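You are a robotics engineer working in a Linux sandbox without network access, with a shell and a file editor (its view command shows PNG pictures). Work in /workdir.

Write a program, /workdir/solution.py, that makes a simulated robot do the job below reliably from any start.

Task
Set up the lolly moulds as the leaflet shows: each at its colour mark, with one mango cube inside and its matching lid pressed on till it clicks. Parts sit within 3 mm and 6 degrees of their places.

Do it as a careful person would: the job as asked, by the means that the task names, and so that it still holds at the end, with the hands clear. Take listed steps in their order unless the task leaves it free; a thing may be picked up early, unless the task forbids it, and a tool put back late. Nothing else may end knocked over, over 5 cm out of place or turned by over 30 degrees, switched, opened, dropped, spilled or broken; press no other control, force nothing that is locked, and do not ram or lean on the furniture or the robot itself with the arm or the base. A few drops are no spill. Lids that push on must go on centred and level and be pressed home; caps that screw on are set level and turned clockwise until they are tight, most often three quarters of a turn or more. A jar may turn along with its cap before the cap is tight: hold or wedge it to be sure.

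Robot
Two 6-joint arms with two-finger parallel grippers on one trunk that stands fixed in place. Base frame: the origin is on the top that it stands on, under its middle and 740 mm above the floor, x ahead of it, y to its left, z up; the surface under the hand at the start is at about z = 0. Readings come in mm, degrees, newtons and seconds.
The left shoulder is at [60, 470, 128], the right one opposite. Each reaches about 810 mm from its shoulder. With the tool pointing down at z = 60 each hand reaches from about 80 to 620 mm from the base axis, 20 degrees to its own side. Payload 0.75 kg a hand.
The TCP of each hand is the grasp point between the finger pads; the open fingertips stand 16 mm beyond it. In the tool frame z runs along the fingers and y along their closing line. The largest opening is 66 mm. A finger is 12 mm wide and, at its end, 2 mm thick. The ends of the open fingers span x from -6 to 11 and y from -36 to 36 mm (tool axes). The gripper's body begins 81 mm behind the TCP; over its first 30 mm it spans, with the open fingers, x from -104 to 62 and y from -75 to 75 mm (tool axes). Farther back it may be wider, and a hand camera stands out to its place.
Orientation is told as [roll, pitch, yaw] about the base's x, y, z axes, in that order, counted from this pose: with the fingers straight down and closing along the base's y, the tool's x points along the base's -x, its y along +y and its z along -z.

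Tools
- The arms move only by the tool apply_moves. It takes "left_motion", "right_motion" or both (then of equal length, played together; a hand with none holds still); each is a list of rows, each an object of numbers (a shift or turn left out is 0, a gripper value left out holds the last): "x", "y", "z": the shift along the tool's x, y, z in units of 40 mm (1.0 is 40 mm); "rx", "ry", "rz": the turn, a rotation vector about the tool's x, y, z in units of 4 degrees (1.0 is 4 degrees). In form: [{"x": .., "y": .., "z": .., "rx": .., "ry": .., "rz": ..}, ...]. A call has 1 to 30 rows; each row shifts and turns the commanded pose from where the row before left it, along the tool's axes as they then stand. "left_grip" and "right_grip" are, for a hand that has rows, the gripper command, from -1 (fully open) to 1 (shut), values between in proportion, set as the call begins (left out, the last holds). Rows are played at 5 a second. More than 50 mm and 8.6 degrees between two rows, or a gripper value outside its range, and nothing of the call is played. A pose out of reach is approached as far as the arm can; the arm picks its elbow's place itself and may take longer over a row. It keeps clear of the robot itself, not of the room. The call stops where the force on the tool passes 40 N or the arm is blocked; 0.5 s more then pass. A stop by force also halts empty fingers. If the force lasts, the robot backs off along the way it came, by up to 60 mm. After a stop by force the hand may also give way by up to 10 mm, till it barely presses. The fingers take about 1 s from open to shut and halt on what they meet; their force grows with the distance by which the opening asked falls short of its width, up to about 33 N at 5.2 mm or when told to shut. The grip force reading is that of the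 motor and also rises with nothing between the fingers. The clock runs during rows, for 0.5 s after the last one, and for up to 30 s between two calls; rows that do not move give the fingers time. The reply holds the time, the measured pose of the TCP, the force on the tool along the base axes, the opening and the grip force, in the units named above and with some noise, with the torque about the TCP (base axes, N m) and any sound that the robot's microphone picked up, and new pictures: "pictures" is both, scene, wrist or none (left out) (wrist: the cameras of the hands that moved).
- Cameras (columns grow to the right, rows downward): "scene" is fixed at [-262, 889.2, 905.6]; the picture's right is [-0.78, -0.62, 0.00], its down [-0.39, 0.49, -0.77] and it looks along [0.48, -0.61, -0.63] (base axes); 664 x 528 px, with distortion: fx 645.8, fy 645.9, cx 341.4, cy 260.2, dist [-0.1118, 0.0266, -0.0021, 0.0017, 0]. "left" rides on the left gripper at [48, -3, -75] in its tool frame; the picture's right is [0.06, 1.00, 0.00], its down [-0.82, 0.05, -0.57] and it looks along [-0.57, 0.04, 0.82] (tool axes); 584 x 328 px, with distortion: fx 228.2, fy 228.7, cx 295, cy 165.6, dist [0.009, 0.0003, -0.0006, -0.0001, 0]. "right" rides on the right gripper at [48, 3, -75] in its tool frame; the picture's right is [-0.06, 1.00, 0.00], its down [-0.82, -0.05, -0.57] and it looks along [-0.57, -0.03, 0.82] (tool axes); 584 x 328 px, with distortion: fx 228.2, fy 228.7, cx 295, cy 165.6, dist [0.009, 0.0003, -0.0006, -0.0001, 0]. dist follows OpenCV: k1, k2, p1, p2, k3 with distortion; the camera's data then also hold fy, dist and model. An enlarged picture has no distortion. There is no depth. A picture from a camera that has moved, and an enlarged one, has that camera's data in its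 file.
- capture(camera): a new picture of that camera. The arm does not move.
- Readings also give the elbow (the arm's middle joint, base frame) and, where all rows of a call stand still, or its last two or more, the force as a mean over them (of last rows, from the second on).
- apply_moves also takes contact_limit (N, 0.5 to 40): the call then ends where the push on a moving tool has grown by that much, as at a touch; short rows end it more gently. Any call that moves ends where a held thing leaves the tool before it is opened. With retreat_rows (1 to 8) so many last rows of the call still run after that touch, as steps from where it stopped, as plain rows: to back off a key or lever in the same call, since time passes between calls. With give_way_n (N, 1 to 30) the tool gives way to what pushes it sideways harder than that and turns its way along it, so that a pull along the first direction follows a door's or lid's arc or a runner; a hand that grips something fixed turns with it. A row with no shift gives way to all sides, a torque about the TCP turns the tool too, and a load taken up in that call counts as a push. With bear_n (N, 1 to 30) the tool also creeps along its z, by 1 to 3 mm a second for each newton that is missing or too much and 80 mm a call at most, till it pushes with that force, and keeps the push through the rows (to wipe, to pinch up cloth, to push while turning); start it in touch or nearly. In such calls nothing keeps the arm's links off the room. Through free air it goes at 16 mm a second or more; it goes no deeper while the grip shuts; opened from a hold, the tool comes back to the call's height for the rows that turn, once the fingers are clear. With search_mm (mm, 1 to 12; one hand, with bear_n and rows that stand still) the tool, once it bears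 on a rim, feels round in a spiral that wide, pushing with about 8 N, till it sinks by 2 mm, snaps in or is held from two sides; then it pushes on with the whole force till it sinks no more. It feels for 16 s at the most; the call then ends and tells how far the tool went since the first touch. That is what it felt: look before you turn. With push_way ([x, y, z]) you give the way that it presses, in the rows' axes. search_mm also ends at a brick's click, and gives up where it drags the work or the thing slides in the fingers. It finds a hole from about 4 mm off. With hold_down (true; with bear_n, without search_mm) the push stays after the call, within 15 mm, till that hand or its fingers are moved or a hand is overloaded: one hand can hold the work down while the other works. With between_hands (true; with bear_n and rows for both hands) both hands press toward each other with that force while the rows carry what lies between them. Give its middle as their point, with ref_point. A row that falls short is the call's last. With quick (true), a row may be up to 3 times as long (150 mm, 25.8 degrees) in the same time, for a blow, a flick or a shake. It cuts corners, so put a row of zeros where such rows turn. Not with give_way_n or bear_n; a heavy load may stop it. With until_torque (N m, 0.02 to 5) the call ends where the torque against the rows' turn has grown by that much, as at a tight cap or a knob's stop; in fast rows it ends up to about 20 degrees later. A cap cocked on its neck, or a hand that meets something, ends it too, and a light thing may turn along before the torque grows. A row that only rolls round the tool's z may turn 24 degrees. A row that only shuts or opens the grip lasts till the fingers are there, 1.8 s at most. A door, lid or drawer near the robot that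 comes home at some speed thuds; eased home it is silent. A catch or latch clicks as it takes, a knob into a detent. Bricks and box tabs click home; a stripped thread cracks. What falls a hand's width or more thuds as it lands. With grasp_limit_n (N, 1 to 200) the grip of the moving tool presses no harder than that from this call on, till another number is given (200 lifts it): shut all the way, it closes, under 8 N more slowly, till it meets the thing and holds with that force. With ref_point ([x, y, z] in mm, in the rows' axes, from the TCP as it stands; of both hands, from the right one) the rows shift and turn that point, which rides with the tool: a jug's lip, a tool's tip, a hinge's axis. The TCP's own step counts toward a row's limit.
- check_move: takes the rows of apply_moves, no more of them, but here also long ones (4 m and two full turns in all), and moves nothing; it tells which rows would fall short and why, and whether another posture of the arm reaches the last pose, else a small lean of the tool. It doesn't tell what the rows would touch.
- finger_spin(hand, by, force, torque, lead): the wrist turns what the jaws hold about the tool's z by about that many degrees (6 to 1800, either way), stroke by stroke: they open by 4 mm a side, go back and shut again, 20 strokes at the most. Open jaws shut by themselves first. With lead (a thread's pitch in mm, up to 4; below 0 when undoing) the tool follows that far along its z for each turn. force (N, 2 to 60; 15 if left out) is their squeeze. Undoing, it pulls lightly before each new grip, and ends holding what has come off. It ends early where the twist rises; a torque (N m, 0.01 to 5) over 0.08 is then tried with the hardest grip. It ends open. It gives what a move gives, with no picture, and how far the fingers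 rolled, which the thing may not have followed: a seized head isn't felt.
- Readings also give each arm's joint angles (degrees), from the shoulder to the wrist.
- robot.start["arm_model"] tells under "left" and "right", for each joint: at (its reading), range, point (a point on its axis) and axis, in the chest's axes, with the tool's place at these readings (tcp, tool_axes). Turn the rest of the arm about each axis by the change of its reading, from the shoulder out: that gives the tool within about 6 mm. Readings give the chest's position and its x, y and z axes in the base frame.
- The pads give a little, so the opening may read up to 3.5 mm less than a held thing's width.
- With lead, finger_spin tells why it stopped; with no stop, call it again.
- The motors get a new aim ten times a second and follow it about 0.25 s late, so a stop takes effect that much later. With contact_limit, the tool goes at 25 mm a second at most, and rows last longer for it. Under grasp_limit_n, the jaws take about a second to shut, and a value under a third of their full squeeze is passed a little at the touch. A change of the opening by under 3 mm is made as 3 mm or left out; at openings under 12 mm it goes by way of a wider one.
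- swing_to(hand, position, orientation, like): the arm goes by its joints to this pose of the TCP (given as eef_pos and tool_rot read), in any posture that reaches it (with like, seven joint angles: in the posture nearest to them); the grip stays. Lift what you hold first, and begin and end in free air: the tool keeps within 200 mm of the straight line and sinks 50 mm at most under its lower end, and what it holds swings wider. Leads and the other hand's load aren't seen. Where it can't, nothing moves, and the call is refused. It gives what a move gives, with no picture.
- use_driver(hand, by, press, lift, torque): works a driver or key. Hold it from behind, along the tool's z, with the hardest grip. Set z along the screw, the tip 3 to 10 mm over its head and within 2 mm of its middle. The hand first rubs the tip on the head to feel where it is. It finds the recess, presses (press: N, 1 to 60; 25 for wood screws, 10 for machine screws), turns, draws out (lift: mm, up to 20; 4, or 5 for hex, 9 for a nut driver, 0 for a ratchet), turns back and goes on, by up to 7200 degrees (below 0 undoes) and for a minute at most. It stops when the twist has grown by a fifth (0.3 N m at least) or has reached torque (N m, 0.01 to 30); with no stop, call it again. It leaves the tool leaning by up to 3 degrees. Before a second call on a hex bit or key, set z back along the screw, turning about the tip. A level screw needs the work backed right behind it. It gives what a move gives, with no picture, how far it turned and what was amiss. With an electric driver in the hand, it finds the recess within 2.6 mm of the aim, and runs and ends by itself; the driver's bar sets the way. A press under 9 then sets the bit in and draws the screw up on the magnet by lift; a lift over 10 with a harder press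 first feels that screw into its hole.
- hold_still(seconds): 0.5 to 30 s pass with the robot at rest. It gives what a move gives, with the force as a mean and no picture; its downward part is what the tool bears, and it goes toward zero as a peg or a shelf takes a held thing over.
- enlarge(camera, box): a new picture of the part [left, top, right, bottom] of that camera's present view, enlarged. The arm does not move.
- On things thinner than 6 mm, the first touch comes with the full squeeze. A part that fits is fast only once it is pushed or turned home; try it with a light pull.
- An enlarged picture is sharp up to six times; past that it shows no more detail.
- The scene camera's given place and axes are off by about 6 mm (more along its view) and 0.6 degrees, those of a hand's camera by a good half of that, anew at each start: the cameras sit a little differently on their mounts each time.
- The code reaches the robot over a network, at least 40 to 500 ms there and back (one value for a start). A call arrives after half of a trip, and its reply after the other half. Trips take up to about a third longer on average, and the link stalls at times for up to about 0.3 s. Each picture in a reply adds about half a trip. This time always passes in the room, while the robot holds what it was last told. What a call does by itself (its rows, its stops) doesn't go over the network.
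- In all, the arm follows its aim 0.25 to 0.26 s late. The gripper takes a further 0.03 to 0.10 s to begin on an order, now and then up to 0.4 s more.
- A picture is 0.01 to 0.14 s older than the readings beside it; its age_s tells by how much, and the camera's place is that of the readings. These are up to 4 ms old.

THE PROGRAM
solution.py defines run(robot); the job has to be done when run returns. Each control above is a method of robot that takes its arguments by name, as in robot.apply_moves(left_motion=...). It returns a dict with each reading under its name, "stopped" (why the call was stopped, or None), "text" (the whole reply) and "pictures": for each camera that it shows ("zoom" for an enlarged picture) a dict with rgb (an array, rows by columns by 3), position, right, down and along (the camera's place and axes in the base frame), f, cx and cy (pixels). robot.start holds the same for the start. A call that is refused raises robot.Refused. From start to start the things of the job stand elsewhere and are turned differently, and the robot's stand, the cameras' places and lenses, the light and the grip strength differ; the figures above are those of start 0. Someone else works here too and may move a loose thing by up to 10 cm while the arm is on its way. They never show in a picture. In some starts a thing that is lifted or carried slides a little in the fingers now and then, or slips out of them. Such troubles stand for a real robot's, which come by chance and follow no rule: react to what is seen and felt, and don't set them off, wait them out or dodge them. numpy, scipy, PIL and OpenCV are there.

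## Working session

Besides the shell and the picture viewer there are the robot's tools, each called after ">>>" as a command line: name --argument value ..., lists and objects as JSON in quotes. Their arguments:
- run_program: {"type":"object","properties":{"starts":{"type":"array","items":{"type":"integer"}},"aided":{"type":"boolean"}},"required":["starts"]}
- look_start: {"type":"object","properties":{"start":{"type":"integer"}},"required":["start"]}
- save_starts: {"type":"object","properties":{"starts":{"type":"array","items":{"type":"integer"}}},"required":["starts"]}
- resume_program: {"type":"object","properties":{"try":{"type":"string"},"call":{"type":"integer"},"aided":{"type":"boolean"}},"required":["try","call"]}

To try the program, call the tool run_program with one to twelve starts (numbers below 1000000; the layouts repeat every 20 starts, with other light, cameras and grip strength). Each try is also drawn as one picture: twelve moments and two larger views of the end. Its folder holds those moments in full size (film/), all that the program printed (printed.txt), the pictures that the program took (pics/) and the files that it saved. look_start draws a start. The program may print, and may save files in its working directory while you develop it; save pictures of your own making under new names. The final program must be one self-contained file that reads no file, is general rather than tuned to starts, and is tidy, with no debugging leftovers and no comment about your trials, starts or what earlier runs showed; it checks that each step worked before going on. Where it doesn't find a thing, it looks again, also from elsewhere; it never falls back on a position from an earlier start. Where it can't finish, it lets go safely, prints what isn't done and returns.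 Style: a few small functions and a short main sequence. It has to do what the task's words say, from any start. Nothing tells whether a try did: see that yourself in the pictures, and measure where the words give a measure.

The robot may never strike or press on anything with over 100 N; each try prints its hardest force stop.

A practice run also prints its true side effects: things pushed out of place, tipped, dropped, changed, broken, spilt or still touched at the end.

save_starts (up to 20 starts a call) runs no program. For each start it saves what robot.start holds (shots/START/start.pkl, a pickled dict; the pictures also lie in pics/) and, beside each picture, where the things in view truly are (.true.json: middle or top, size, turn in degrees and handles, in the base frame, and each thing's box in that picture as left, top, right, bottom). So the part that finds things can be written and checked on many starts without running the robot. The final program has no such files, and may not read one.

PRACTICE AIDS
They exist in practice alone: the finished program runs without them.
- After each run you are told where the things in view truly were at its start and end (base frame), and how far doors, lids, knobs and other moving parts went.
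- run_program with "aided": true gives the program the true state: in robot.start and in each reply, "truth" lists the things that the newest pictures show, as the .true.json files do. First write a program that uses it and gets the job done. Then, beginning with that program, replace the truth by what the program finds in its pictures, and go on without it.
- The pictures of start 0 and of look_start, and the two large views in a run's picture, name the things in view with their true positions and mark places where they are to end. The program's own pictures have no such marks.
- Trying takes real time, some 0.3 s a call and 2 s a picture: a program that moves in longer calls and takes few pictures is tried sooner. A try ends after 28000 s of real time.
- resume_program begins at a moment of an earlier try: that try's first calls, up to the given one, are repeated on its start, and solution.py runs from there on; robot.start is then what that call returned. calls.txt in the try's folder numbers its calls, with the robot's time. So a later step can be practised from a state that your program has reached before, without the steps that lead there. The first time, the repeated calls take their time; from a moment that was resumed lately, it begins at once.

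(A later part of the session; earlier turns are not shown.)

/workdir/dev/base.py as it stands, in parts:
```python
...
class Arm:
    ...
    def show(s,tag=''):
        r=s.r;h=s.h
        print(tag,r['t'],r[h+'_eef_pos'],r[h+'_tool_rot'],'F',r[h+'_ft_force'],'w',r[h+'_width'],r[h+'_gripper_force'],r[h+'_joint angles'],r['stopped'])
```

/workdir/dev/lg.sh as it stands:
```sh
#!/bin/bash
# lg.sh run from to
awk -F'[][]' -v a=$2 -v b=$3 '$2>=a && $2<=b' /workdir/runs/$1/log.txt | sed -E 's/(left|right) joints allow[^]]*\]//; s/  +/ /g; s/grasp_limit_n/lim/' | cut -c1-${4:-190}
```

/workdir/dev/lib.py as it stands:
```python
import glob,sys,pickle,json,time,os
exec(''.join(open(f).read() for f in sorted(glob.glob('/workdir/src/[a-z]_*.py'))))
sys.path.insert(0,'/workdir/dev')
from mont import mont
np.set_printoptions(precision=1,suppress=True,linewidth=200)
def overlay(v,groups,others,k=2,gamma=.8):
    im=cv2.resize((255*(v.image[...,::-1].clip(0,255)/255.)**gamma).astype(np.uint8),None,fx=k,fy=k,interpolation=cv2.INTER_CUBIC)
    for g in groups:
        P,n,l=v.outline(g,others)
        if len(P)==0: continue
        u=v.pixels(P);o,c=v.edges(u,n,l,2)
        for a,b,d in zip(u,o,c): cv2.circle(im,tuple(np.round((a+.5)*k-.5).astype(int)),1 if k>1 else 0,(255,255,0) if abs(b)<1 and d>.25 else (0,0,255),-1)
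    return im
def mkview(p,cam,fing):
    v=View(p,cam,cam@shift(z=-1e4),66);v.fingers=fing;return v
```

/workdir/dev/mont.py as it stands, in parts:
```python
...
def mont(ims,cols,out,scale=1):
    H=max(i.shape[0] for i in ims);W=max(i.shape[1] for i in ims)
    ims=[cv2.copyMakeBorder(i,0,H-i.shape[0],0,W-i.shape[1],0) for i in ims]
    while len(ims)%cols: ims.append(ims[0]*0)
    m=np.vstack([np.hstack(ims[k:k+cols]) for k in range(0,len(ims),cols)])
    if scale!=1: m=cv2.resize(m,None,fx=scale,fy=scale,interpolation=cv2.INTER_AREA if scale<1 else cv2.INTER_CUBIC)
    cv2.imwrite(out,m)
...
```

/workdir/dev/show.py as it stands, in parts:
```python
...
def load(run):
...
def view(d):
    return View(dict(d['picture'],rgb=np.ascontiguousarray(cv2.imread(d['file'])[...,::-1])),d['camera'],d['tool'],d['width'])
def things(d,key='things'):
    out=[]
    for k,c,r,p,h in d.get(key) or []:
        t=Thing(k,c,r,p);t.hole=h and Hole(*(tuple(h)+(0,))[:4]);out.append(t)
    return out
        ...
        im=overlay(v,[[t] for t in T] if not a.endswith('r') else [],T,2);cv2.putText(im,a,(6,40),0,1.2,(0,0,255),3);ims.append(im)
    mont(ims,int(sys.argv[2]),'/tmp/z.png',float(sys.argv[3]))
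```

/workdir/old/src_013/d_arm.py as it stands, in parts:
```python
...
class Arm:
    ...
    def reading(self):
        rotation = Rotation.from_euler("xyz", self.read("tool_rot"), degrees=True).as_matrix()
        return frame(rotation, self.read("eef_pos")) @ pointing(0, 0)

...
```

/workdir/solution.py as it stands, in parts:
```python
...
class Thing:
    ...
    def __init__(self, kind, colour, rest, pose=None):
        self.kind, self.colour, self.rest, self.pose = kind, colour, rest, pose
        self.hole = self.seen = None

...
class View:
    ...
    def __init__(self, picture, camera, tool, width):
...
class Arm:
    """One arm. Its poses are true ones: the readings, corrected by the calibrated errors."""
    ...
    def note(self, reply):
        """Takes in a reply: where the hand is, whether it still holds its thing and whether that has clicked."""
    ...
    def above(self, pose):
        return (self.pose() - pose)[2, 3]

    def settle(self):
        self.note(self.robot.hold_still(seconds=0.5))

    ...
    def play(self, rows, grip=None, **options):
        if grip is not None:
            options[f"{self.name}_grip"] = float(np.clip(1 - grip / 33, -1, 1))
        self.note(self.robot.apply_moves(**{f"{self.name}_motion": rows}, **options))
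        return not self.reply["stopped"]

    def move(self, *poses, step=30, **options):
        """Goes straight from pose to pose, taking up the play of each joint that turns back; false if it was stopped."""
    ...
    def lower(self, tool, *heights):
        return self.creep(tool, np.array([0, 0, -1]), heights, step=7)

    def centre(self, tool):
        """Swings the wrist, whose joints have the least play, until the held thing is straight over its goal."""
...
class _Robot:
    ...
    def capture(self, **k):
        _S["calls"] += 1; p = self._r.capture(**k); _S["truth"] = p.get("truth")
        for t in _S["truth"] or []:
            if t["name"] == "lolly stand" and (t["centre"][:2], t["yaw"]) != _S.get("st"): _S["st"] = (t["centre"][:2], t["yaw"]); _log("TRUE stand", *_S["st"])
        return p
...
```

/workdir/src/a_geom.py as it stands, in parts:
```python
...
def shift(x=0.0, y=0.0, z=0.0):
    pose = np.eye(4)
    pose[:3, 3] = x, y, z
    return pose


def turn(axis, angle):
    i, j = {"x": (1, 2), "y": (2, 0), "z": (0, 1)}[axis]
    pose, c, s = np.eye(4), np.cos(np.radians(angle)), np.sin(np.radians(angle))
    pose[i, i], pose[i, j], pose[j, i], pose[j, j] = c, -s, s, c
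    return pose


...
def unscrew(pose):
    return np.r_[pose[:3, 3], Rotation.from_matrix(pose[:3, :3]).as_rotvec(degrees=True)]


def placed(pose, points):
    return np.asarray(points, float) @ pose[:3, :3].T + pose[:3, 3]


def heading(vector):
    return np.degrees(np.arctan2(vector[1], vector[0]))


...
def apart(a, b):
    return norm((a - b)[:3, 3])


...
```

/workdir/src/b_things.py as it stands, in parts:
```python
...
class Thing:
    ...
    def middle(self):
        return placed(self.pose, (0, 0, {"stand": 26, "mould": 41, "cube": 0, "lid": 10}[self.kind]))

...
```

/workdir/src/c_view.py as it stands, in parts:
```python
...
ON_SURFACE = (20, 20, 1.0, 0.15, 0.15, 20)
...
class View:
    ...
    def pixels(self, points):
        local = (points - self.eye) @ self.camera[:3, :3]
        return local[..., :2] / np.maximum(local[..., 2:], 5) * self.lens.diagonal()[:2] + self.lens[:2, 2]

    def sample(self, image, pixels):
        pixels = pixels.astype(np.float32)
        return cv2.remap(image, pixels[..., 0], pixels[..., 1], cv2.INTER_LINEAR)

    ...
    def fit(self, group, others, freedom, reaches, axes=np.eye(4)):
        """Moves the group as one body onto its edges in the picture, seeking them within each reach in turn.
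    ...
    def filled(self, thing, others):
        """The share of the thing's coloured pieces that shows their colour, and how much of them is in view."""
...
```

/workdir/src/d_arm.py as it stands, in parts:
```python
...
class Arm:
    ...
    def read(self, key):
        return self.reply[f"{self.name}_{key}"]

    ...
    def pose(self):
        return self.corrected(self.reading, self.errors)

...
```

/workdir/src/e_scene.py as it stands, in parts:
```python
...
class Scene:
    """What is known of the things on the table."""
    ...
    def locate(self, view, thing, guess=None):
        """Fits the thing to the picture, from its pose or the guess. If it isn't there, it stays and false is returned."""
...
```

```bash
cd /workdir && cat > dev/budget.py <<'EOF'
exec(open('/workdir/dev/show.py').read().split("if __name__")[0])
import re
def cases(prefix):
  for r in sorted(glob.glob(f'/workdir/runs/{prefix}*')):
    run=os.path.basename(r);D=load(run);L=open(r+'/log.txt').read()
    for a,x,y in re.findall(r'\[(\d+)\] aim \(\w+ H(-?\d+),(-?\d+),\w,\d+\) -> <',L):
        i=max(k for k,d in enumerate(D['views']) if d['call']<=int(a));d=D['views'][i];T=things(d)
        if d['in_hand'] is None or d['width']>14 or not d['truth']: continue
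        st=next(t for t in T if t.kind=='stand');seat=st.pose@shift(int(x),int(y),48)
        lid=min((t for t in T if t.kind=='lid'),key=lambda t:apart(t.pose,d['tool']))
        tl=[np.array(t['centre']) for t in d['truth'] if t['name']=='stick lid' and t['centre'][2]>100]
        tm=[np.array(t['centre']) for t in d['truth'] if t['name']=='lolly mould']
        ts=[t for t in d['truth'] if t['name']=='lolly stand']
        if not tl or not (tm or ts): continue
        m=min(tm,key=lambda c:norm(c-seat[:3,3])) if tm else np.full(3,1e3)
        if norm(m-seat[:3,3])>20:
            if not ts: continue
            P=shift(*ts[0]['centre'][:2])@turn('z',ts[0]['yaw'])
            if abs(unscrew(inv(P)@st.pose)[5])>90:P=P@turn('z',180)
            m=placed(P,(int(x),int(y),48))
        yield run,i,d,T,st,lid,(int(x),int(y)),tl[0],m,D
if __name__=='__main__':
  E=[];last=None
  for run,i,d,T,st,lid,h,tl,m,D in cases(sys.argv[1]):
    seat=placed(st.pose,(*h,48));R=turn('z',heading(-d['tool'][:,0]))[:3,:3]
    el=placed(lid.pose,(0,0,5.5))-tl;es=seat-m;e=(es-el)@R;E.append(e)
    if run!=last: print('\n'+run[9:],end=' ');last=run
    print(f"{d['arm'][0]}{i}:{e[0]:.1f},{e[1]:.1f},{e[2]:.1f}",end=' | ')
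  E=np.array(E);print('\nmean',E.mean(0),'sd',E.std(0))
EOF
python3 dev/budget.py 016
```

```text
20 r90:-0.2,0.6,0.4 | l95:0.1,-0.4,1.8 | r100:-0.6,2.1,1.9 | l105:-0.1,0.7,-2.2 | r110:-1.7,-0.2,0.8 | 
23 r105:-1.2,-0.8,0.8 | r110:0.5,-1.2,1.0 | r115:0.2,-1.4,-0.5 | 
24 r106:-0.2,-0.8,0.1 | r112:0.6,-1.5,-0.0 | r118:-1.4,-0.8,0.8 | 
27 r103:-0.2,-0.1,-0.8 | l115:-0.8,0.8,-0.8 | r120:-0.8,1.4,-0.1 | r125:-0.3,-0.9,-1.0 | 
30 r116:-0.3,-0.5,-1.1 | r126:0.5,-0.8,1.0 | r131:-0.2,-0.7,-0.2 | 
31 r91:-0.3,-0.5,-1.6 | r96:-1.3,-0.6,-1.0 | r101:-1.9,-1.5,-1.9 | r106:0.5,0.5,-0.7 | 
33 r263:-0.0,-0.3,1.9 | r378:-1.0,0.0,1.2 | 
35 r143:-0.5,-0.3,-0.7 | r148:-1.1,1.4,-2.0 | r164:0.1,-1.1,-0.5 | 
36 r108:-1.4,0.3,-0.1 | r113:-2.1,-0.1,-0.4 | r118:-0.4,-0.2,-0.2 | r141:0.3,-1.6,-1.1 | 
37 r142:-1.9,-1.3,-1.1 | r152:-1.4,0.6,-0.1 | r163:-0.6,-0.5,0.6 | 
38 r122:0.7,-0.9,0.5 | l127:-1.8,-0.2,-1.0 | r137:-0.3,-0.7,0.6 | r142:-2.0,-0.7,0.7 | 
39 r92:1.3,1.7,0.6 | l97:-1.0,0.3,0.0 | r104:-0.6,0.3,1.3 | r109:0.4,-0.3,1.3 | r117:1.0,-0.2,0.0 | r130:-0.4,-1.4,-0.4 | r135:0.4,1.2,0.3 | 
mean [-0.5 -0.2 -0. ] sd [0.8 0.9 1. ]
```

```bash
cd /workdir && cat > dev/probe.py <<'EOF'
np.set_printoptions(precision=1, suppress=True, linewidth=250)
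import pickle
def bare(robot, name):
    start = robot.start; arm = Arm.__new__(Arm)
    class R: pass
    R.start = pickle.load(open("/workdir/shots/13/start.pkl", "rb")) if "arm_model" not in start else start
    if name not in R.start["pictures"]: R.start = dict(R.start, pictures=robot.capture(camera=name)["pictures"])
    arm.__init__(R, name); arm.robot = robot; arm.note(start)
    return arm
def run(robot):
    arm = bare(robot, "right"); arm.in_hand = shift(4, 0, 34) @ turn("y", 180)
    goal = shift(z=-4.8) @ arm.pose(); rng = np.random.default_rng(0); log = open("probe.txt", "w")
    def truth():
        T = robot.capture(camera="right")["truth"]
        lid = [t for t in T if t["name"] == "stick lid" and t["centre"][2] > 80][0]
        m = min((t for t in T if t["name"] == "lolly mould"), key=lambda t: norm(np.subtract(t["centre"], lid["centre"])))
        return f"lid {lid['centre']} t{lid['tilt']} mould {m['centre']} t{m['tilt']}"
    state = lambda: f"d{((arm.pose() - goal) @ arm.in_hand)[:3, 3]} F{np.array(arm.read('ft_force'))}"
    for k in range(30):
        off = shift(*(rng.uniform(-3.5, 3.5, 2) + (-1, 1.5)))
        arm.lower(off @ goal, 16); arm.lower(off @ goal, 12, 9); arm.centre(off @ goal); arm.settle()
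        a = state() + " " + truth()
        for _ in range(8):
            arm.move(shift(z=arm.above(goal) - 2.5) @ off @ goal, step=3)
            if arm.read("ft_force")[2] > 9 or arm.clicked: break
        arm.settle()
        print(k, a, "||", state(), truth(), arm.clicked, file=log, flush=True)
        if arm.clicked: break
EOF
cat src/[a-z]_*.py dev/probe.py > solution.py
```

```text
(no output)
```

>>> resume_program --try "014_start33" --call 527 --aided true

```text
start 33: the program ran to its end; ended at 1365 s after 401 calls; force stops 0; side effects: lolly lid is still touched; picture: runs/017_start33/film.png
truly, at the start (base frame, mm): lolly stand middle [280.0, -102.0, 26.0], turned 133.0 degrees; lolly mould middle [351.0, 217.0, 45.0], turned -73.0 degrees; mango cube middle [200.0, 285.0, 17.0], turned -90.0 degrees; lolly mould middle [418.0, 230.0, 45.0], turned -90.0 degrees; mango cube middle [242.0, 285.0, 17.0], turned -90.0 degrees; lolly mould middle [333.0, 150.0, 45.0], turned -90.0 degrees; mango cube middle [200.0, 230.0, 17.0], turned -90.0 degrees; lolly mould middle [407.0, 143.0, 45.0], turned 163.0 degrees; mango cube middle [242.0, 230.0, 17.0], turned -90.0 degrees; lolly mould middle [333.0, 310.0, 45.0], turned -90.0 degrees; mango cube middle [200.0, 175.0, 17.0], turned -90.0 degrees; mango cube middle [242.0, 175.0, 17.0], turned -90.0 degrees; stick lid middle [341.0, -317.0, 55.0], turned -88.0 degrees; stick lid middle [251.0, -320.0, 55.0], turned -88.0 degrees; stick lid middle [347.0, -477.0, 55.0], turned -88.0 degrees; stick lid middle [257.0, -480.0, 55.0], turned -88.0 degrees
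truly, at the end (base frame, mm): lolly stand middle [280.0, -102.0, 26.0], turned 133.0 degrees; lolly mould middle [301.0, -178.0, 48.0], turned -124.0 degrees; lolly mould middle [353.0, -130.0, 48.0], turned -151.0 degrees; lolly mould middle [255.0, -126.0, 48.0], turned -120.0 degrees; lolly mould middle [306.0, -77.0, 48.0], turned 131.0 degrees; lolly mould middle [258.0, -27.0, 48.0], turned 125.0 degrees; lolly mould middle [207.0, -74.0, 48.0], turned -138.0 degrees; stick lid middle [341.0, -317.0, 55.0], turned -88.0 degrees; stick lid middle [251.0, -320.0, 55.0], turned -88.0 degrees; stick lid middle [347.0, -477.0, 55.0], turned -88.0 degrees; stick lid middle [257.0, -480.0, 55.0], turned -88.0 degrees; stick lid middle [344.0, -397.0, 55.0], turned -88.0 degrees; stick lid middle [258.0, -27.0, 92.0], turned -47.0 degrees; napkin middle [301.0, 557.0, 18.0], its own corners [[265.0, 511.0, 1.0], [216.0, 579.0, 15.0], [330.0, 658.0, 1.0], [417.0, 447.0, 1.0]], 32% lying open; fruit dish middle [221.0, 230.0, 10.0], turned -90.0 degrees; lolly mould tray middle [313.0, 230.0, 8.0], turned -90.0 degrees
```

```bash
cd /workdir; cat runs/017*/probe.txt | sed -E 's/\.0([],])/\1/g; s/  +/ /g; s/, /,/g'
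```

```text
0 d[-0.4 -0.2 9.4] F[4.4 9.3 3. ] lid [260,-28,99] t0 mould [306,-78,48] t0 || d[-0.4 1. 4.2] F[ 2.4 5.9 13.4] lid [260,-27,93] t1 mould [306,-78,48] t0 False
1 d[-4.9 -2.2 9.7] F[ 3. 6.1 -1.9] lid [256,-30,99] t1 mould [257,-27,48] t0 || d[-3.7 0.1 3.5] F[ 3.9 11.1 10.3] lid [257,-27,93] t1 mould [257,-26,48] t1 False
2 d[0.8 4.5 8.8] F[1.2 1.6 3.9] lid [261,-23,98] t1 mould [257,-27,48] t0 || d[1.7 6. 3.9] F[ 1.4 3. 13. ] lid [262,-22,93] t0 mould [257,-26,48] t0 False
3 d[ 0.2 3.1 11.3] F[ 6.3 15. 0.8] lid [261,-25,101] t0 mould [257,-27,48] t0 || d[-0.4 3.9 3.6] F[ 0.8 3.2 13. ] lid [260,-24,93] t1 mould [257,-26,48] t0 False
4 d[-1.9 3.7 11.1] F[ 1.6 3.4 -3.7] lid [258,-24,101] t1 mould [258,-26,48] t0 || d[-0.4 4.6 3.6] F[ -5.6 -11.2 8.4] lid [260,-23,93] t1 mould [258,-26,48] t0 False
5 d[ 1.3 -2. 10.1] F[ 7.4 15.8 1.6] lid [262,-30,100] t1 mould [306,-78,48] t0 || d[ 1.2 -0.9 3.9] F[ 1.5 2.5 10.2] lid [262,-29,93] t0 mould [306,-78,48] t0 False
6 d[ 2.1 -1.6 9.1] F[ 3.7 10.1 0.8] lid [263,-29,98] t0 mould [306,-78,48] t0 || d[ 2.2 -1.5 3.8] F[-2.6 -8.1 10.6] lid [263,-29,93] t0 mould [306,-78,48] t0 False
7 d[ 0.6 -1. 9.1] F[ 4.8 11. 2.8] lid [261,-29,98] t1 mould [306,-78,48] t0 || d[ 0.6 -0.5 3.8] F[ 2.4 5.9 10.8] lid [261,-28,93] t0 mould [306,-78,48] t0 False
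8 d[1.5 1.3 6.9] F[ 6.9 15.6 0.4] lid [262,-26,96] t1 mould [306,-78,48] t0 || d[1.9 2.1 3.8] F[-2.9 -8.1 10.7] lid [262,-25,93] t1 mould [306,-78,48] t0 False
9 d[-2.6 0.6 8.4] F[ 4.9 9.7 -0.1] lid [258,-27,98] t0 mould [257,-26,48] t0 || d[-2. 2.1 -0.1] F[ 2.4 6.3 15.9] lid [258,-26,89] t0 mould [258,-26,48] t0 False
10 d[-4.2 -2. 10.3] F[ 5.9 14.4 0.3] lid [256,-30,100] t0 mould [258,-26,48] t0 || d[-3.8 -0. 3.2] F[ 3.3 8. 15.7] lid [257,-28,93] t1 mould [258,-26,48] t1 False
11 d[0.7 2.6 7. ] F[ 6.1 14.5 0.4] lid [262,-25,97] t1 mould [258,-27,48] t0 || d[1.5 4.6 3.7] F[ 1. 0.1 10. ] lid [262,-23,93] t0 mould [258,-26,48] t0 False
12 d[-1.1 0.7 10.2] F[-0.3 1.6 -4.2] lid [259,-27,100] t1 mould [258,-26,48] t0 || d[-0.4 1.9 3.5] F[ 4.1 8.9 11.5] lid [260,-26,93] t0 mould [306,-78,48] t0 False
13 d[1.6 4.9 7.5] F[2.9 5.2 2.8] lid [262,-23,97] t1 mould [258,-26,48] t0 || d[4.3 5.4 3.6] F[ 3.8 6.4 13.5] lid [265,-23,93] t0 mould [258,-26,48] t0 False
14 d[ 0.4 2.3 10.1] F[ 4.1 11.3 -1. ] lid [261,-26,100] t0 mould [258,-26,48] t0 || d[0.2 2.7 3.4] F[ 1. 2.6 11.8] lid [261,-25,93] t0 mould [258,-26,48] t0 False
15 d[0.3 0.1 9.9] F[ 6.1 16.2 0.4] lid [261,-28,100] t0 mould [306,-78,48] t0 || d[-1.1 1.9 -0.2] F[ 0.3 5.6 12.2] lid [259,-26,89] t1 mould [306,-78,48] t0 False
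16 d[-3.2 3.2 9.5] F[ 4.7 10.8 1.8] lid [257,-24,99] t1 mould [257,-26,48] t0 || d[-2.7 3.7 2.4] F[-1.1 -4.4 12.5] lid [257,-24,92] t2 mould [257,-26,48] t1 False
17 d[-1.3 0.1 6.9] F[ 4.8 9.7 -1.1] lid [259,-28,97] t1 mould [306,-77,48] t0 || d[-1.6 1.4 3.5] F[ 3. 6.7 12.2] lid [259,-26,93] t1 mould [257,-26,48] t1 False
18 d[-0.6 4.7 10.4] F[-0.6 0.3 2.7] lid [260,-23,100] t1 mould [258,-26,48] t0 || d[-1. 3.5 3.1] F[ 2.2 7.7 10. ] lid [259,-24,93] t1 mould [258,-26,48] t0 False
19 d[ 2.5 -0. 10.2] F[1.6 1.6 2.6] lid [263,-28,100] t1 mould [306,-77,48] t0 || d[1.6 1.9 3.4] F[ 1.7 6.8 12. ] lid [262,-26,93] t0 mould [306,-77,48] t0 False
20 d[-1. -1.2 9.2] F[-0.8 -2.8 0.1] lid [260,-29,99] t1 mould [306,-77,48] t0 || d[-1.4 1.4 3.2] F[ 2.9 7.6 10.5] lid [259,-26,93] t0 mould [258,-26,48] t1 False
21 d[-0.5 0.5 10.9] F[ 6.1 14. 1.1] lid [260,-27,101] t1 mould [306,-77,48] t0 || d[-1.3 2.3 -0.5] F[ 1.8 6.9 12.4] lid [259,-26,89] t0 mould [306,-77,48] t0 False
22 d[-2. 3.2 7.1] F[-2.2 -4.8 -0.3] lid [259,-25,97] t1 mould [258,-27,48] t0 || d[-1.1 4.3 3.4] F[1.4 4.6 9.8] lid [259,-23,93] t0 mould [258,-27,48] t0 False
23 d[-2.5 2.1 10.9] F[1.5 4.9 2.2] lid [258,-26,101] t0 mould [258,-27,48] t0 || d[-2. 2.8 -0.7] F[ 3. 6.6 11.2] lid [258,-25,89] t0 mould [258,-26,48] t0 False
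24 d[-3.6 3.7 9.5] F[ 5.6 13.5 2.3] lid [257,-24,99] t0 mould [258,-26,48] t0 || d[-3.2 3.6 3.3] F[ 0.2 -0.9 9.2] lid [257,-24,93] t0 mould [258,-26,48] t0 False
25 d[ 0.6 -0.8 10.3] F[-1.6 -3.9 0.2] lid [261,-28,100] t0 mould [306,-77,48] t0 || d[0.9 0.7 3.5] F[ 3.6 7.4 11.4] lid [261,-27,93] t0 mould [306,-77,48] t0 False
26 d[ 1.9 -1.2 9.7] F[ 7.2 14.6 1.1] lid [262,-29,100] t0 mould [306,-77,48] t0 || d[ 1.4 -0.7 3.3] F[ 1.8 6.8 11.4] lid [262,-28,93] t0 mould [306,-77,48] t0 False
27 d[-2.8 -0.8 11.5] F[ 7.1 14.4 1.8] lid [258,-29,101] t0 mould [257,-28,48] t0 || d[-3.3 0.8 2.6] F[ 2.2 5.7 13. ] lid [257,-27,93] t1 mould [257,-27,48] t2 False
28 d[-1.5 4. 9.1] F[4.4 9.9 0.2] lid [259,-24,99] t0 mould [258,-28,48] t0 || d[-1. 3.5 3.1] F[ 4. 8.1 13.4] lid [260,-24,93] t0 mould [258,-27,48] t0 False
29 d[-2.7 -1.9 9.6] F[-0.1 -0.8 -0.3] lid [258,-29,100] t0 mould [306,-77,48] t0 || d[-2.8 -0. 1.9] F[ 1.8 5. 12.2] lid [258,-27,92] t2 mould [258,-27,48] t2 False
```

```bash
cd /workdir && grep -h search_mm runs/016_start20/log.txt runs/016_start36/log.txt | grep -v snap | sed -E 's/.*\}//' | cut -c1-260 | head -5; cat > dev/probe2.py <<'EOF'
def run(robot):
    arm = bare(robot, "right"); arm.in_hand = shift(4, 0, 34) @ turn("y", 180)
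    goal = shift(-1.8, 2.3, -4.8) @ arm.pose(); rng = np.random.default_rng(1); log = open("probe.txt", "w")
    def truth():
        T = robot.capture(camera="right")["truth"]
        lid = [t for t in T if t["name"] == "stick lid" and t["centre"][2] > 80][0]
        m = [t for t in T if t["name"] == "lolly stand"]
        return f"lid {lid['centre']} t{lid['tilt']} y{lid['yaw']} stand {m and m[0]['centre'][:2]}"
    state = lambda: f"d{((arm.pose() - goal) @ arm.in_hand)[:3, 3]} F{arm.read('ft_force')[2]}"
    for k in range(24):
        mode, a = k % 3, np.radians(45 * (k // 3))
        off = shift(2.5 * np.cos(a), 2.5 * np.sin(a)) @ goal
        arm.lower(off, 18); arm.lower(off, 13, 9); arm.centre(off)
        if mode:
            for _ in range(8):
                arm.move(shift(z=arm.above(goal) - 2.5) @ off, step=3)
                if arm.read("ft_force")[2] > 8: break
        a = state(); t = arm.reply["t"]
        arm.play([{}] * 3, bear_n=5, search_mm=(5, 5, 3.5)[mode], push_way=(-arm.reading[2, :3]).tolist())
        why = [l[:70] for l in arm.reply["text"].split("\n") if not l.startswith(("left", "right", "chest", "t:", "the right tool went"))]
        print(k, "ABC"[mode], a, ">", state(), f"{arm.reply['t'] - t:.0f}s", truth(), why, file=log, flush=True)
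        if arm.clicked: break
EOF
cat src/[a-z]_*.py dev/probe.py dev/probe2.py > solution.py
```

```text
  the right tool went since the first touch: [3.2, 6.2, -5.5]
  the right tool went since the first touch: [0.6, -0.8, -5.3] stops so far: 1, the hardest at 40 N
 STOP stopped in row 3 (left hand): it sank and bears again, or is held from two sides; the commanded pose is now the measured one the left tool went since the first touch: [-2.3, -5.6, -5.0] stops so far: 1, the hardest at 40 N stopped in row 3 (left hand): i
  the right tool went since the first touch: [1.3, -2.0, -0.7] stops so far: 1, the hardest at 40 N
  the right tool went since the first touch: [1.0, -2.5, -4.9] stops so far: 2, the hardest at 40 N
```

>>> resume_program --try "014_start33" --call 527 --aided true

```text
start 33: the program ran to its end; ended at 1047 s after 33 calls; force stops 0; side effects: lolly lid is still touched; picture: runs/018_start33/film.png
truly, at the start (base frame, mm): lolly stand middle [280.0, -102.0, 26.0], turned 133.0 degrees; lolly mould middle [351.0, 217.0, 45.0], turned -73.0 degrees; mango cube middle [200.0, 285.0, 17.0], turned -90.0 degrees; lolly mould middle [418.0, 230.0, 45.0], turned -90.0 degrees; mango cube middle [242.0, 285.0, 17.0], turned -90.0 degrees; lolly mould middle [333.0, 150.0, 45.0], turned -90.0 degrees; mango cube middle [200.0, 230.0, 17.0], turned -90.0 degrees; lolly mould middle [407.0, 143.0, 45.0], turned 163.0 degrees; mango cube middle [242.0, 230.0, 17.0], turned -90.0 degrees; lolly mould middle [333.0, 310.0, 45.0], turned -90.0 degrees; mango cube middle [200.0, 175.0, 17.0], turned -90.0 degrees; mango cube middle [242.0, 175.0, 17.0], turned -90.0 degrees; stick lid middle [341.0, -317.0, 55.0], turned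 -88.0 degrees; stick lid middle [251.0, -320.0, 55.0], turned -88.0 degrees; stick lid middle [347.0, -477.0, 55.0], turned -88.0 degrees; stick lid middle [257.0, -480.0, 55.0], turned -88.0 degrees
truly, at the end (base frame, mm): lolly stand middle [280.0, -100.0, 26.0], turned 132.0 degrees; lolly mould middle [301.0, -176.0, 48.0], turned -125.0 degrees; lolly mould middle [353.0, -129.0, 48.0], turned -152.0 degrees; lolly mould middle [255.0, -124.0, 48.0], turned -121.0 degrees; lolly mould middle [307.0, -76.0, 48.0], turned 131.0 degrees; lolly mould middle [259.0, -23.0, 49.0], turned 135.0 degrees; lolly mould middle [208.0, -72.0, 48.0], turned -139.0 degrees; stick lid middle [341.0, -317.0, 55.0], turned -88.0 degrees; stick lid middle [251.0, -320.0, 55.0], turned -88.0 degrees; stick lid middle [347.0, -477.0, 55.0], turned -88.0 degrees; stick lid middle [257.0, -480.0, 55.0], turned -88.0 degrees; stick lid middle [344.0, -397.0, 55.0], turned -88.0 degrees; stick lid middle [260.0, -22.0, 90.0], turned -46.0 degrees; napkin middle [301.0, 557.0, 18.0], its own corners [[265.0, 511.0, 1.0], [216.0, 579.0, 15.0], [330.0, 658.0, 1.0], [417.0, 447.0, 1.0]], 32% lying open; fruit dish middle [221.0, 230.0, 10.0], turned -90.0 degrees; lolly mould tray middle [313.0, 230.0, 8.0], turned -90.0 degrees
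```

```bash
cd /workdir; cat runs/018*/probe.txt | sed -E 's/\.0([],])/\1/g; s/  +/ /g; s/, /,/g; s/stopped in row . .right hand.: //'
```

```text
0 A d[ 2.4 -0.7 9.1] F1.6 > d[1.3 2.6 0.1] F6.1 18s lid [259,-23,90] t2 y-47.0 stand [280,-101] []
1 B d[3.4 2.1 0.6] F11.7 > d[ 2. -2.8 -2.8] F8.8 17s lid [260,-28,90] t1 y-46.0 stand [280,-101] []
2 C d[1.9 1. 3. ] F12.1 > d[-4.9 7.2 -0.3] F6.6 16s lid [253,-18,93] t1 y-47.0 stand [280,-101] []
3 A d[1.5 1.1 9.9] F1.3 > d[ 2.2 3.3 -4. ] F-0.9 10s lid [260,-22,90] t1 y-46.0 stand [280,-100] ['heard: snap','it sank and bears again,or is held fro']
```

```bash
cd /workdir && grep -E "next_place|approach|take \(|aim|held|put \(|check" runs/016_start35/log.txt | awk -F'[][]' '$2>560 && $2<812' | sed -E 's/<\[[^]]*\] /</g; s/  +/ /g' | cut -c1-150 | head -60; dev/lg.sh 016_start35 790 812 150
```

```text
[566] approach (lid H70,-35,p,0) -> None
[566] next_place (H70,-35,p,0) -> H70,-35,p,0
[584] approach (lid H70,-35,p,0) -> None
[584] next_place (H70,35,p,0) -> H70,35,p,0
[602] approach (lid H70,35,p,0) -> None
[602] next_place (H70,35,p,0) -> H70,35,p,0
[620] approach (lid H70,35,p,0) -> None
[620] next_place (H70,35,p,0) -> H70,35,p,0
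[638] approach (lid H70,35,p,0) -> None
[638] next_place (H70,35,p,0) -> H70,35,p,0
[656] approach (lid H70,35,p,0) -> None
[656] next_place (H0,-35,o,0) -> H0,-35,o,0
[661] approach (lid H0,-35,o,0) -> (right olid@[ 333. -413. 59.] <az102 t30> <az-0 t30>)
[673] held True moved in tool axes [-1.1 0. 0.2] [-0. 0. -0.]
[673] take (right olid@[ 334. -412. 105.] <az102 t30> <az-0 t30>) -> True
[677] held True moved in tool axes [-0.1 -0.1 0.1] [ 0. -0.1 0.1]
[678] aim (right H0,-35,o,0) -> <az-84 t31>
[688] put (right <az-84 t31> H0,-35,o,0) -> True
[694] check (lid H0,-35,o,0 True) -> True
[694] next_place (H-70,-35,g,0) -> H-70,-35,g,0
[698] approach (lid H-70,-35,g,0) -> (right glid@[ 312. -254. 58.] <az97 t12> <az-0 t12>)
[710] held True moved in tool axes [-1.9 -0.4 -1. ] [-0. 0. -0.1]
[710] take (right glid@[ 312. -254. 107.] <az97 t12> <az-0 t12>) -> True
[713] held True moved in tool axes [-0.2 0. 0.2] [-0. -0. -0.]
[714] aim (right H-70,-35,g,0) -> <az95 t12>
[723] r n3 d[1.2 4.2 0.9] r[ 1.9 -1.3 0.1] F[-9.7 -8.6 -2.6] w10.9/32.2 {'bear_n': '10', 'search_mm': '5', 'push_way': '(0.22 0.03 0.98)'} STOP stoppe
[724] put (right <az95 t12> H-70,-35,g,0) -> True
[731] check (lid H-70,-35,g,0 True) -> True
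[731] next_place (H0,35,o,0) -> H0,35,o,0
[734] approach (lid H0,35,o,0) -> (right olid@[ 422. -400. 58.] <az96 t12> <az-0 t12>)
[746] held True moved in tool axes [-1.8 0.2 -1.2] [ 0. -0. 0.1]
[746] take (right olid@[ 422. -400. 105.] <az96 t12> <az-0 t12>) -> True
[749] held True moved in tool axes [-0.2 0.1 0.3] [-0. 0. -0.1]
[750] aim (right H0,35,o,0) -> <az96 t12>
[760] r n3 d[1.4 5.9 1.7] r[ 2.6 -1.5 0.1] F[2.5 3.7 3.8] w10.9/32.1 {'bear_n': '25', 'search_mm': '5', 'push_way': '(0.22 0.03 0.98)'} STOP stopped i
[761] put (right <az96 t12> H0,35,o,0) -> True
[768] check (lid H0,35,o,0 True) -> True
[768] next_place (H-70,35,g,0) -> H-70,35,g,0
[768] approach (lid H-70,35,g,0) -> None
[768] next_place (H-70,35,g,0) -> H-70,35,g,0
[768] approach (lid H-70,35,g,0) -> None
[768] next_place (H-70,35,g,0) -> H-70,35,g,0
[768] approach (lid H-70,35,g,0) -> None
[768] next_place (H-70,35,g,0) -> H-70,35,g,0
[768] approach (lid H-70,35,g,0) -> None
[768] next_place (H70,-35,p,0) -> H70,-35,p,0
[776] approach (lid H70,-35,p,0) -> (left plid@[382. -98. 93.] <az-83 t34> <az-0 t34>)
[788] held True moved in tool axes [ 0.8 -1.2 -0.6] [-0.1 0.2 -0. ]
[788] take (left plid@[381. -98. 137.] <az-83 t34> <az-0 t34>) -> True
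[791] held True moved in tool axes [ 0.1 -0. -0.6] [ 0.1 0.2 -0.1]
[792] aim (left H70,-35,p,0) -> <az-85 t35>
[805] put (left <az-85 t35> H70,-35,p,0) -> True
[791] look 154 left <[442. 49.3 168.2] az-84 t35>
[791] stand True [ 0.1 -1.1 -0.6] -0.01
[791] held True moved in tool axes [ 0.1 -0. -0.6] [ 0.1 0.2 -0.1]
[792] l n1 <[436.4 44.3 168.7] az-85 t34> F[ 0.7 0. -4.5] w10.9/32.1 
[792] aim (left H70,-35,p,0) -> <[440.1 44.7 117. ] az-85 t35>
[794] l n5 d[ 0.1 0. 42.4] r[-0.3 -0.2 0.4] F[ 1.5 -1. 4.9] w10.9/31.9 
[795] l n3 d[ 1.2 1. 26.4] r[ 0.1 -0. 0.3] F[ 2. -2.1 4.1] w10.9/31.5 
[796] l n2 d[-0.5 0.7 17.1] r[ 0.1 0.2 -0.2] F[ 1.2 -1.3 4.3] w10.9/32.1 
[797] l n2 d[ 0.7 -0.5 9. ] r[-0.1 -0.1 -0.2] F[1.9 0.3 4.2] w10.9/31.3 
[798] l n1 d[ 0.7 -0.5 8.6] r[-0.1 -0.1 -0.2] F[ 1.8 -0.2 4.2] w10.9/31.9 
[799] l n1 d[-0.5 0.4 6.4] r[-0. 0.2 -0.2] F[-0.9 -1. 1.1] w10.9/32.1 
[800] l n1 d[-0.7 0.3 5.6] r[ 0.1 0.3 -0.2] F[-4.8 4.2 0.5] w10.9/32.0 
[801] l n3 d[-1.8 -1. 0.3] r[-1.3 -0.6 0.1] F[ 8.5 -6.8 11. ] w10.9/32.5 {'bear_n': '10', 'search_mm': '5', 'push_way': '(0.55 -0.04 0.83)'} the left 
[802] l n1 d[-2. -1.1 0.3] r[-1.4 -0.7 0. ] F[ 8.3 -5.7 12.2] w10.9/32.4 
[803] l n3 d[-2.2 -0.8 0. ] r[-1.3 -0.7 0.1] F[ 2.1 -2.2 17.3] w10.9/32.1 
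[804] l n4 d[-2.4 -0. -1.3] r[-1.1 -0.5 0. ] F[-0.4 0.5 20.3] w10.9/32.6 heard: snap
[805] l n9 d[-2.3 -0.2 -0.8] r[-0.9 -0.7 -0.4] F[-8.1 6.1 -0.9] w10.9/32.2 
[805] press (left <[440.1 44.7 117. ] az-85 t35>) -> True
[805] put (left <[440.1 44.7 117. ] az-85 t35> H70,-35,p,0) -> True
[806] l n4 <[436.2 44.6 116. ] az-86 t35> F[-3.9 3.8 0.2] w24.8/0.2 g25 
[807] l n3 <[434.8 44.5 132.5] az-85 t34> F[ 0.6 -0.9 -6.6] w24.8/0.1 
[808] l n2 <[433.4 74.7 181.6] az-85 t35> F[11.1 -8.7 1.2] w66.0/0.0 g66 
[808] let_go (left) -> None
[809] l n30 <[435.2 60. 175. ] az19 t32> F[-12.4 8.6 -4.4] w66.0/0.2 
[810] l n14 <[436.1 51.7 167.5] az72 t32> F[-10.8 9.5 -3.7] w66.0/0.0 
[812] look 155 left <[435.3 50.8 167.8] az72 t32>
[812] stand True [-0.1 1.1 -0.1] -0.14
[812] check (lid H70,-35,p,0 True) -> True
[812] next_place (H70,35,p,0) -> H70,35,p,0
```

```bash
cd /workdir && cat > /tmp/y.py <<'EOF'
exec(open('/workdir/dev/show.py').read().split("if __name__")[0])
D=load('016_start35');last=None
for i,d in enumerate(D['views']):
    if d['call']<660: continue
    x=[(t['yaw'],t['centre'],t['tilt']) for t in d['truth'] if t['name']=='stick lid' and norm(np.subtract(t['centre'][:2],(447,-20)))<25]
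    if x and x!=last: print(i,d['call'],x);last=x
EOF
python3 /tmp/y.py; dev/lg.sh 016_start35 682 694 130; dev/lg.sh 016_start35 505 566 150 | grep -v ' [lr] n' | head -50
```

```text
[682] r n2 d[-0.2 -0.1 16.1] r[-0.1 0.1 0.1] F[0.9 0.7 4.5] w10.9/31.8 
[683] r n1 d[ 0.2 -0.1 10.6] r[-0.1 0.2 0.1] F[1.1 0.9 3.4] w10.9/31.8 
[684] r n1 d[ 0.6 -1. 2.6] r[-0.1 0.2 -0.2] F[3.5 3. 2.4] w10.9/31.9 
[685] r n3 d[-2.8 -1.8 0.8] r[ 2.5 -0.6 2.1] F[10. 16.1 10.1] w10.9/32.1 {'bear_n': '25', 'search_mm': '5', 'push_way': '(-0.50 -0
[686] r n1 d[-3. -2.1 0.8] r[ 2.7 -0.7 1.8] F[ 7.5 14.4 10.3] w10.9/32.3 
[687] r n4 d[-3.7 -3.8 0.4] r[ 2.4 -0.4 1.8] F[-3.1 6.1 15.2] w10.9/32.7 heard: snap
[688] r n8 d[-0.3 -8.7 1.2] r[ 1.4 -0.4 2.1] F[-12.4 -5.1 -1.6] w10.9/31.5 
[688] press (right <[445. -23.1 112.3] az-84 t31>) -> True
[688] put (right <[445. -23.1 112.3] az-84 t31> H0,-35,o,0) -> True
[689] r n4 <[459.6 -46.2 112.2] az-83 t32> F[-2.2 -2.3 1.5] w24.8/0.2 g25 
[690] r n3 <[459.6 -47. 133.1] az-84 t31> F[-0.2 0.7 -5.8] w24.8/0.0 
[691] r n2 <[464.3 -74. 179.3] az-83 t31> F[ 1.7 2.1 -3.4] w66.0/0.0 g66 
[691] let_go (right) -> None
[692] r n6 <[438.5 -17.3 164.6] az-100 t31> F[13.5 12. 1.6] w66.0/0.1 
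[694] TRUE stand [413.0, -23.0] 95.0
[694] look 139 right <[440.3 -18.1 165.8] az-101 t31>
[694] stand True [ 1.8 -4. 1.5] -0.7
[694] check (lid H0,-35,o,0 True) -> True
[694] next_place (H-70,-35,g,0) -> H-70,-35,g,0
[510] look 90 right <[ 322.6 -331.6 127.9] az96 t0>
[510] held True moved in tool axes [-1.6 -0.5 -0.6] [ 0. -0.1 -0.1]
[510] take (right plid@[ 323. -334. 106.] <[ 321.8 -329.4 81.9] az96 t0> <[ 4. 0. 34.] az-0 t0>) -> True
[513] look 91 right <[382.3 -93.5 162.9] az116 t2>
[513] stand True [0.6 0.4 0.5] -0.35
[513] held True moved in tool axes [ 0.1 -0. 0. ] [-0. -0.1 0.2]
[514] aim (right H-70,35,p,20) -> <[379.8 -92.8 115.4] az116 t0>
[521] put (right <[379.8 -92.8 115.4] az116 t0> H-70,35,p,20) -> True
[524] let_go (right) -> None
[528] look 92 right <[380.9 -96.9 163. ] az-41 t32>
[528] stand True [-0.5 0.2 -0.4] 0.44
[528] check (lid H-70,35,p,20 False) -> True
[528] next_place (H70,-35,p,0) -> H70,-35,p,0
[533] look 93 left <[364. -56.9 160.4] az-64 t31>
[533] update ~plid@[ 383. -100. 96.][ 1.3 -5.2 2.7]
[536] look 94 left <[363.8 -66. 175.7] az-60 t34>
[539] look 95 left <[362.7 -65.7 175.9] az-59 t34>
[542] look 96 left <[363.2 -64.8 177.6] az-59 t34>
[545] look 97 left <[363.1 -65.6 178.4] az-59 t34>
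[548] look 98 left <[362. -67.1 182.3] az-59 t34>
[548] approach (lid H70,-35,p,0) -> None
[548] next_place (H70,-35,p,0) -> H70,-35,p,0
[551] look 99 left <[361.3 -64.6 175.5] az-60 t34>
[554] look 100 left <[361.3 -65. 176.8] az-59 t34>
[557] look 101 left <[363.4 -66.1 182.2] az-59 t34>
[560] look 102 left <[363.2 -65.4 178.5] az-60 t34>
[563] look 103 left <[364.2 -64.3 177.9] az-59 t34>
[566] look 104 left <[362. -65.4 177.3] az-59 t34>
[566] approach (lid H70,-35,p,0) -> None
[566] next_place (H70,-35,p,0) -> H70,-35,p,0
```

```bash
cd /workdir && cat > /tmp/y.py <<'EOF'
exec(open('/workdir/dev/show.py').read().split("if __name__")[0])
D=load('016_start35');ims=[]
for i,d in enumerate(D['views']):
    if i not in (139,143,144,149,150,151,154,155,160,165): continue
    v=view(d);T=things(d);st=T[0]
    g=np.mgrid[-60:60:.5,-60:60:.5];P=placed(st.pose@shift(0,-35,126),np.stack([g[1],g[0],0*g[0]],-1))
    im=v.sample(v.image,v.pixels(P))[...,::-1].clip(0,255).astype(np.uint8).copy();cv2.line(im,(60,120),(180,120),(255,255,0),1);cv2.putText(im,f"{i} c{d['call']}",(4,16),0,.55,(0,0,255),2);ims.append(im)
mont(ims,5,'/tmp/z.png',.9)
EOF
python3 /tmp/y.py
```

```text
(no output)
```

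View /tmp/z.png

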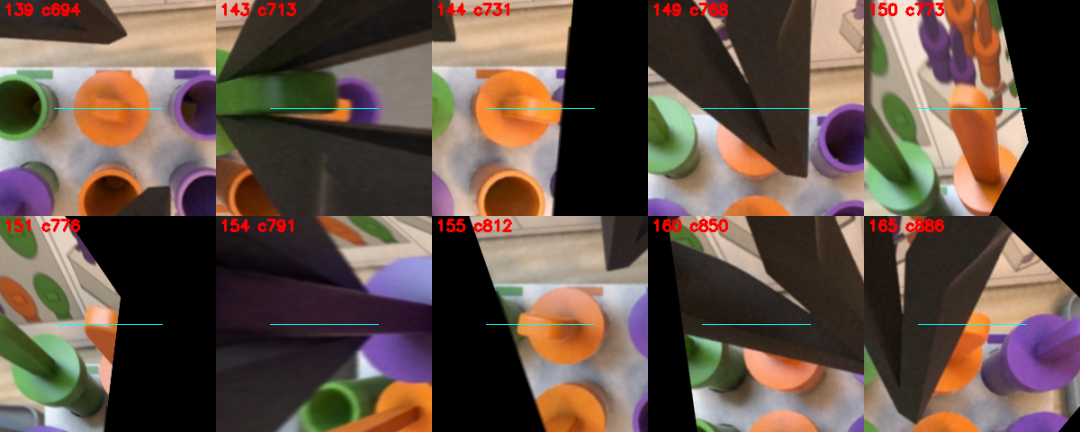

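```bash
cd /workdir && python3 dev/show.py 016_start35 2 0.55 93 94 95 150; cat > /tmp/y.py <<'EOF'
exec(open('/workdir/dev/show.py').read().split("if __name__")[0])
D=load('016_start35')
for i in (92,93,94,95,150):
    d=D['views'][i];v=view(d);T=things(d);t=min((t for t in T if t.kind=='lid'),key=lambda t:norm(t.pose[:2,3]-(383,-100)))
    s=Scene();s.things=T;b=unscrew(t.pose);f=v.filled(t,T);r=s.locate(v,t)
    print(i,b,np.round(f,2).tolist(),round(norm(t.middle()-v.eye)),r,v.fit([t],T,ON_SURFACE,(3,0,0))[0],[(x['centre'],x['yaw'],x['tilt']) for x in d['truth'] if x['name']=='stick lid' and x['centre'][2]>80])
EOF
python3 /tmp/y.py
```

```text
92 [382.1 -94.7  82.9   0.6   0.1 116.2] [0.95, 1.02] 154 True 0.8609271523178808 []
93 [383.5 -99.9  85.6  -0.   -0.1 120.8] [0.9, 0.9] 161 True 0.6026490066225165 []
94 [383.5 -99.9  85.6  -0.   -0.1 120.8] [0.86, 0.92] 163 False 0.5408805031446541 []
95 [383.5 -99.9  85.6  -0.   -0.1 120.8] [0.86, 0.92] 164 False 0.5220125786163522 []
150 [382.  -98.1  83.2   0.1  -0.   98.5] [0.76, 0.96] 163 True 0.8726114649681529 [([455.0, -88.0, 89.0], -85.0, 0), ([379.0, -25.0, 89.0], -84.0, 0)]
```

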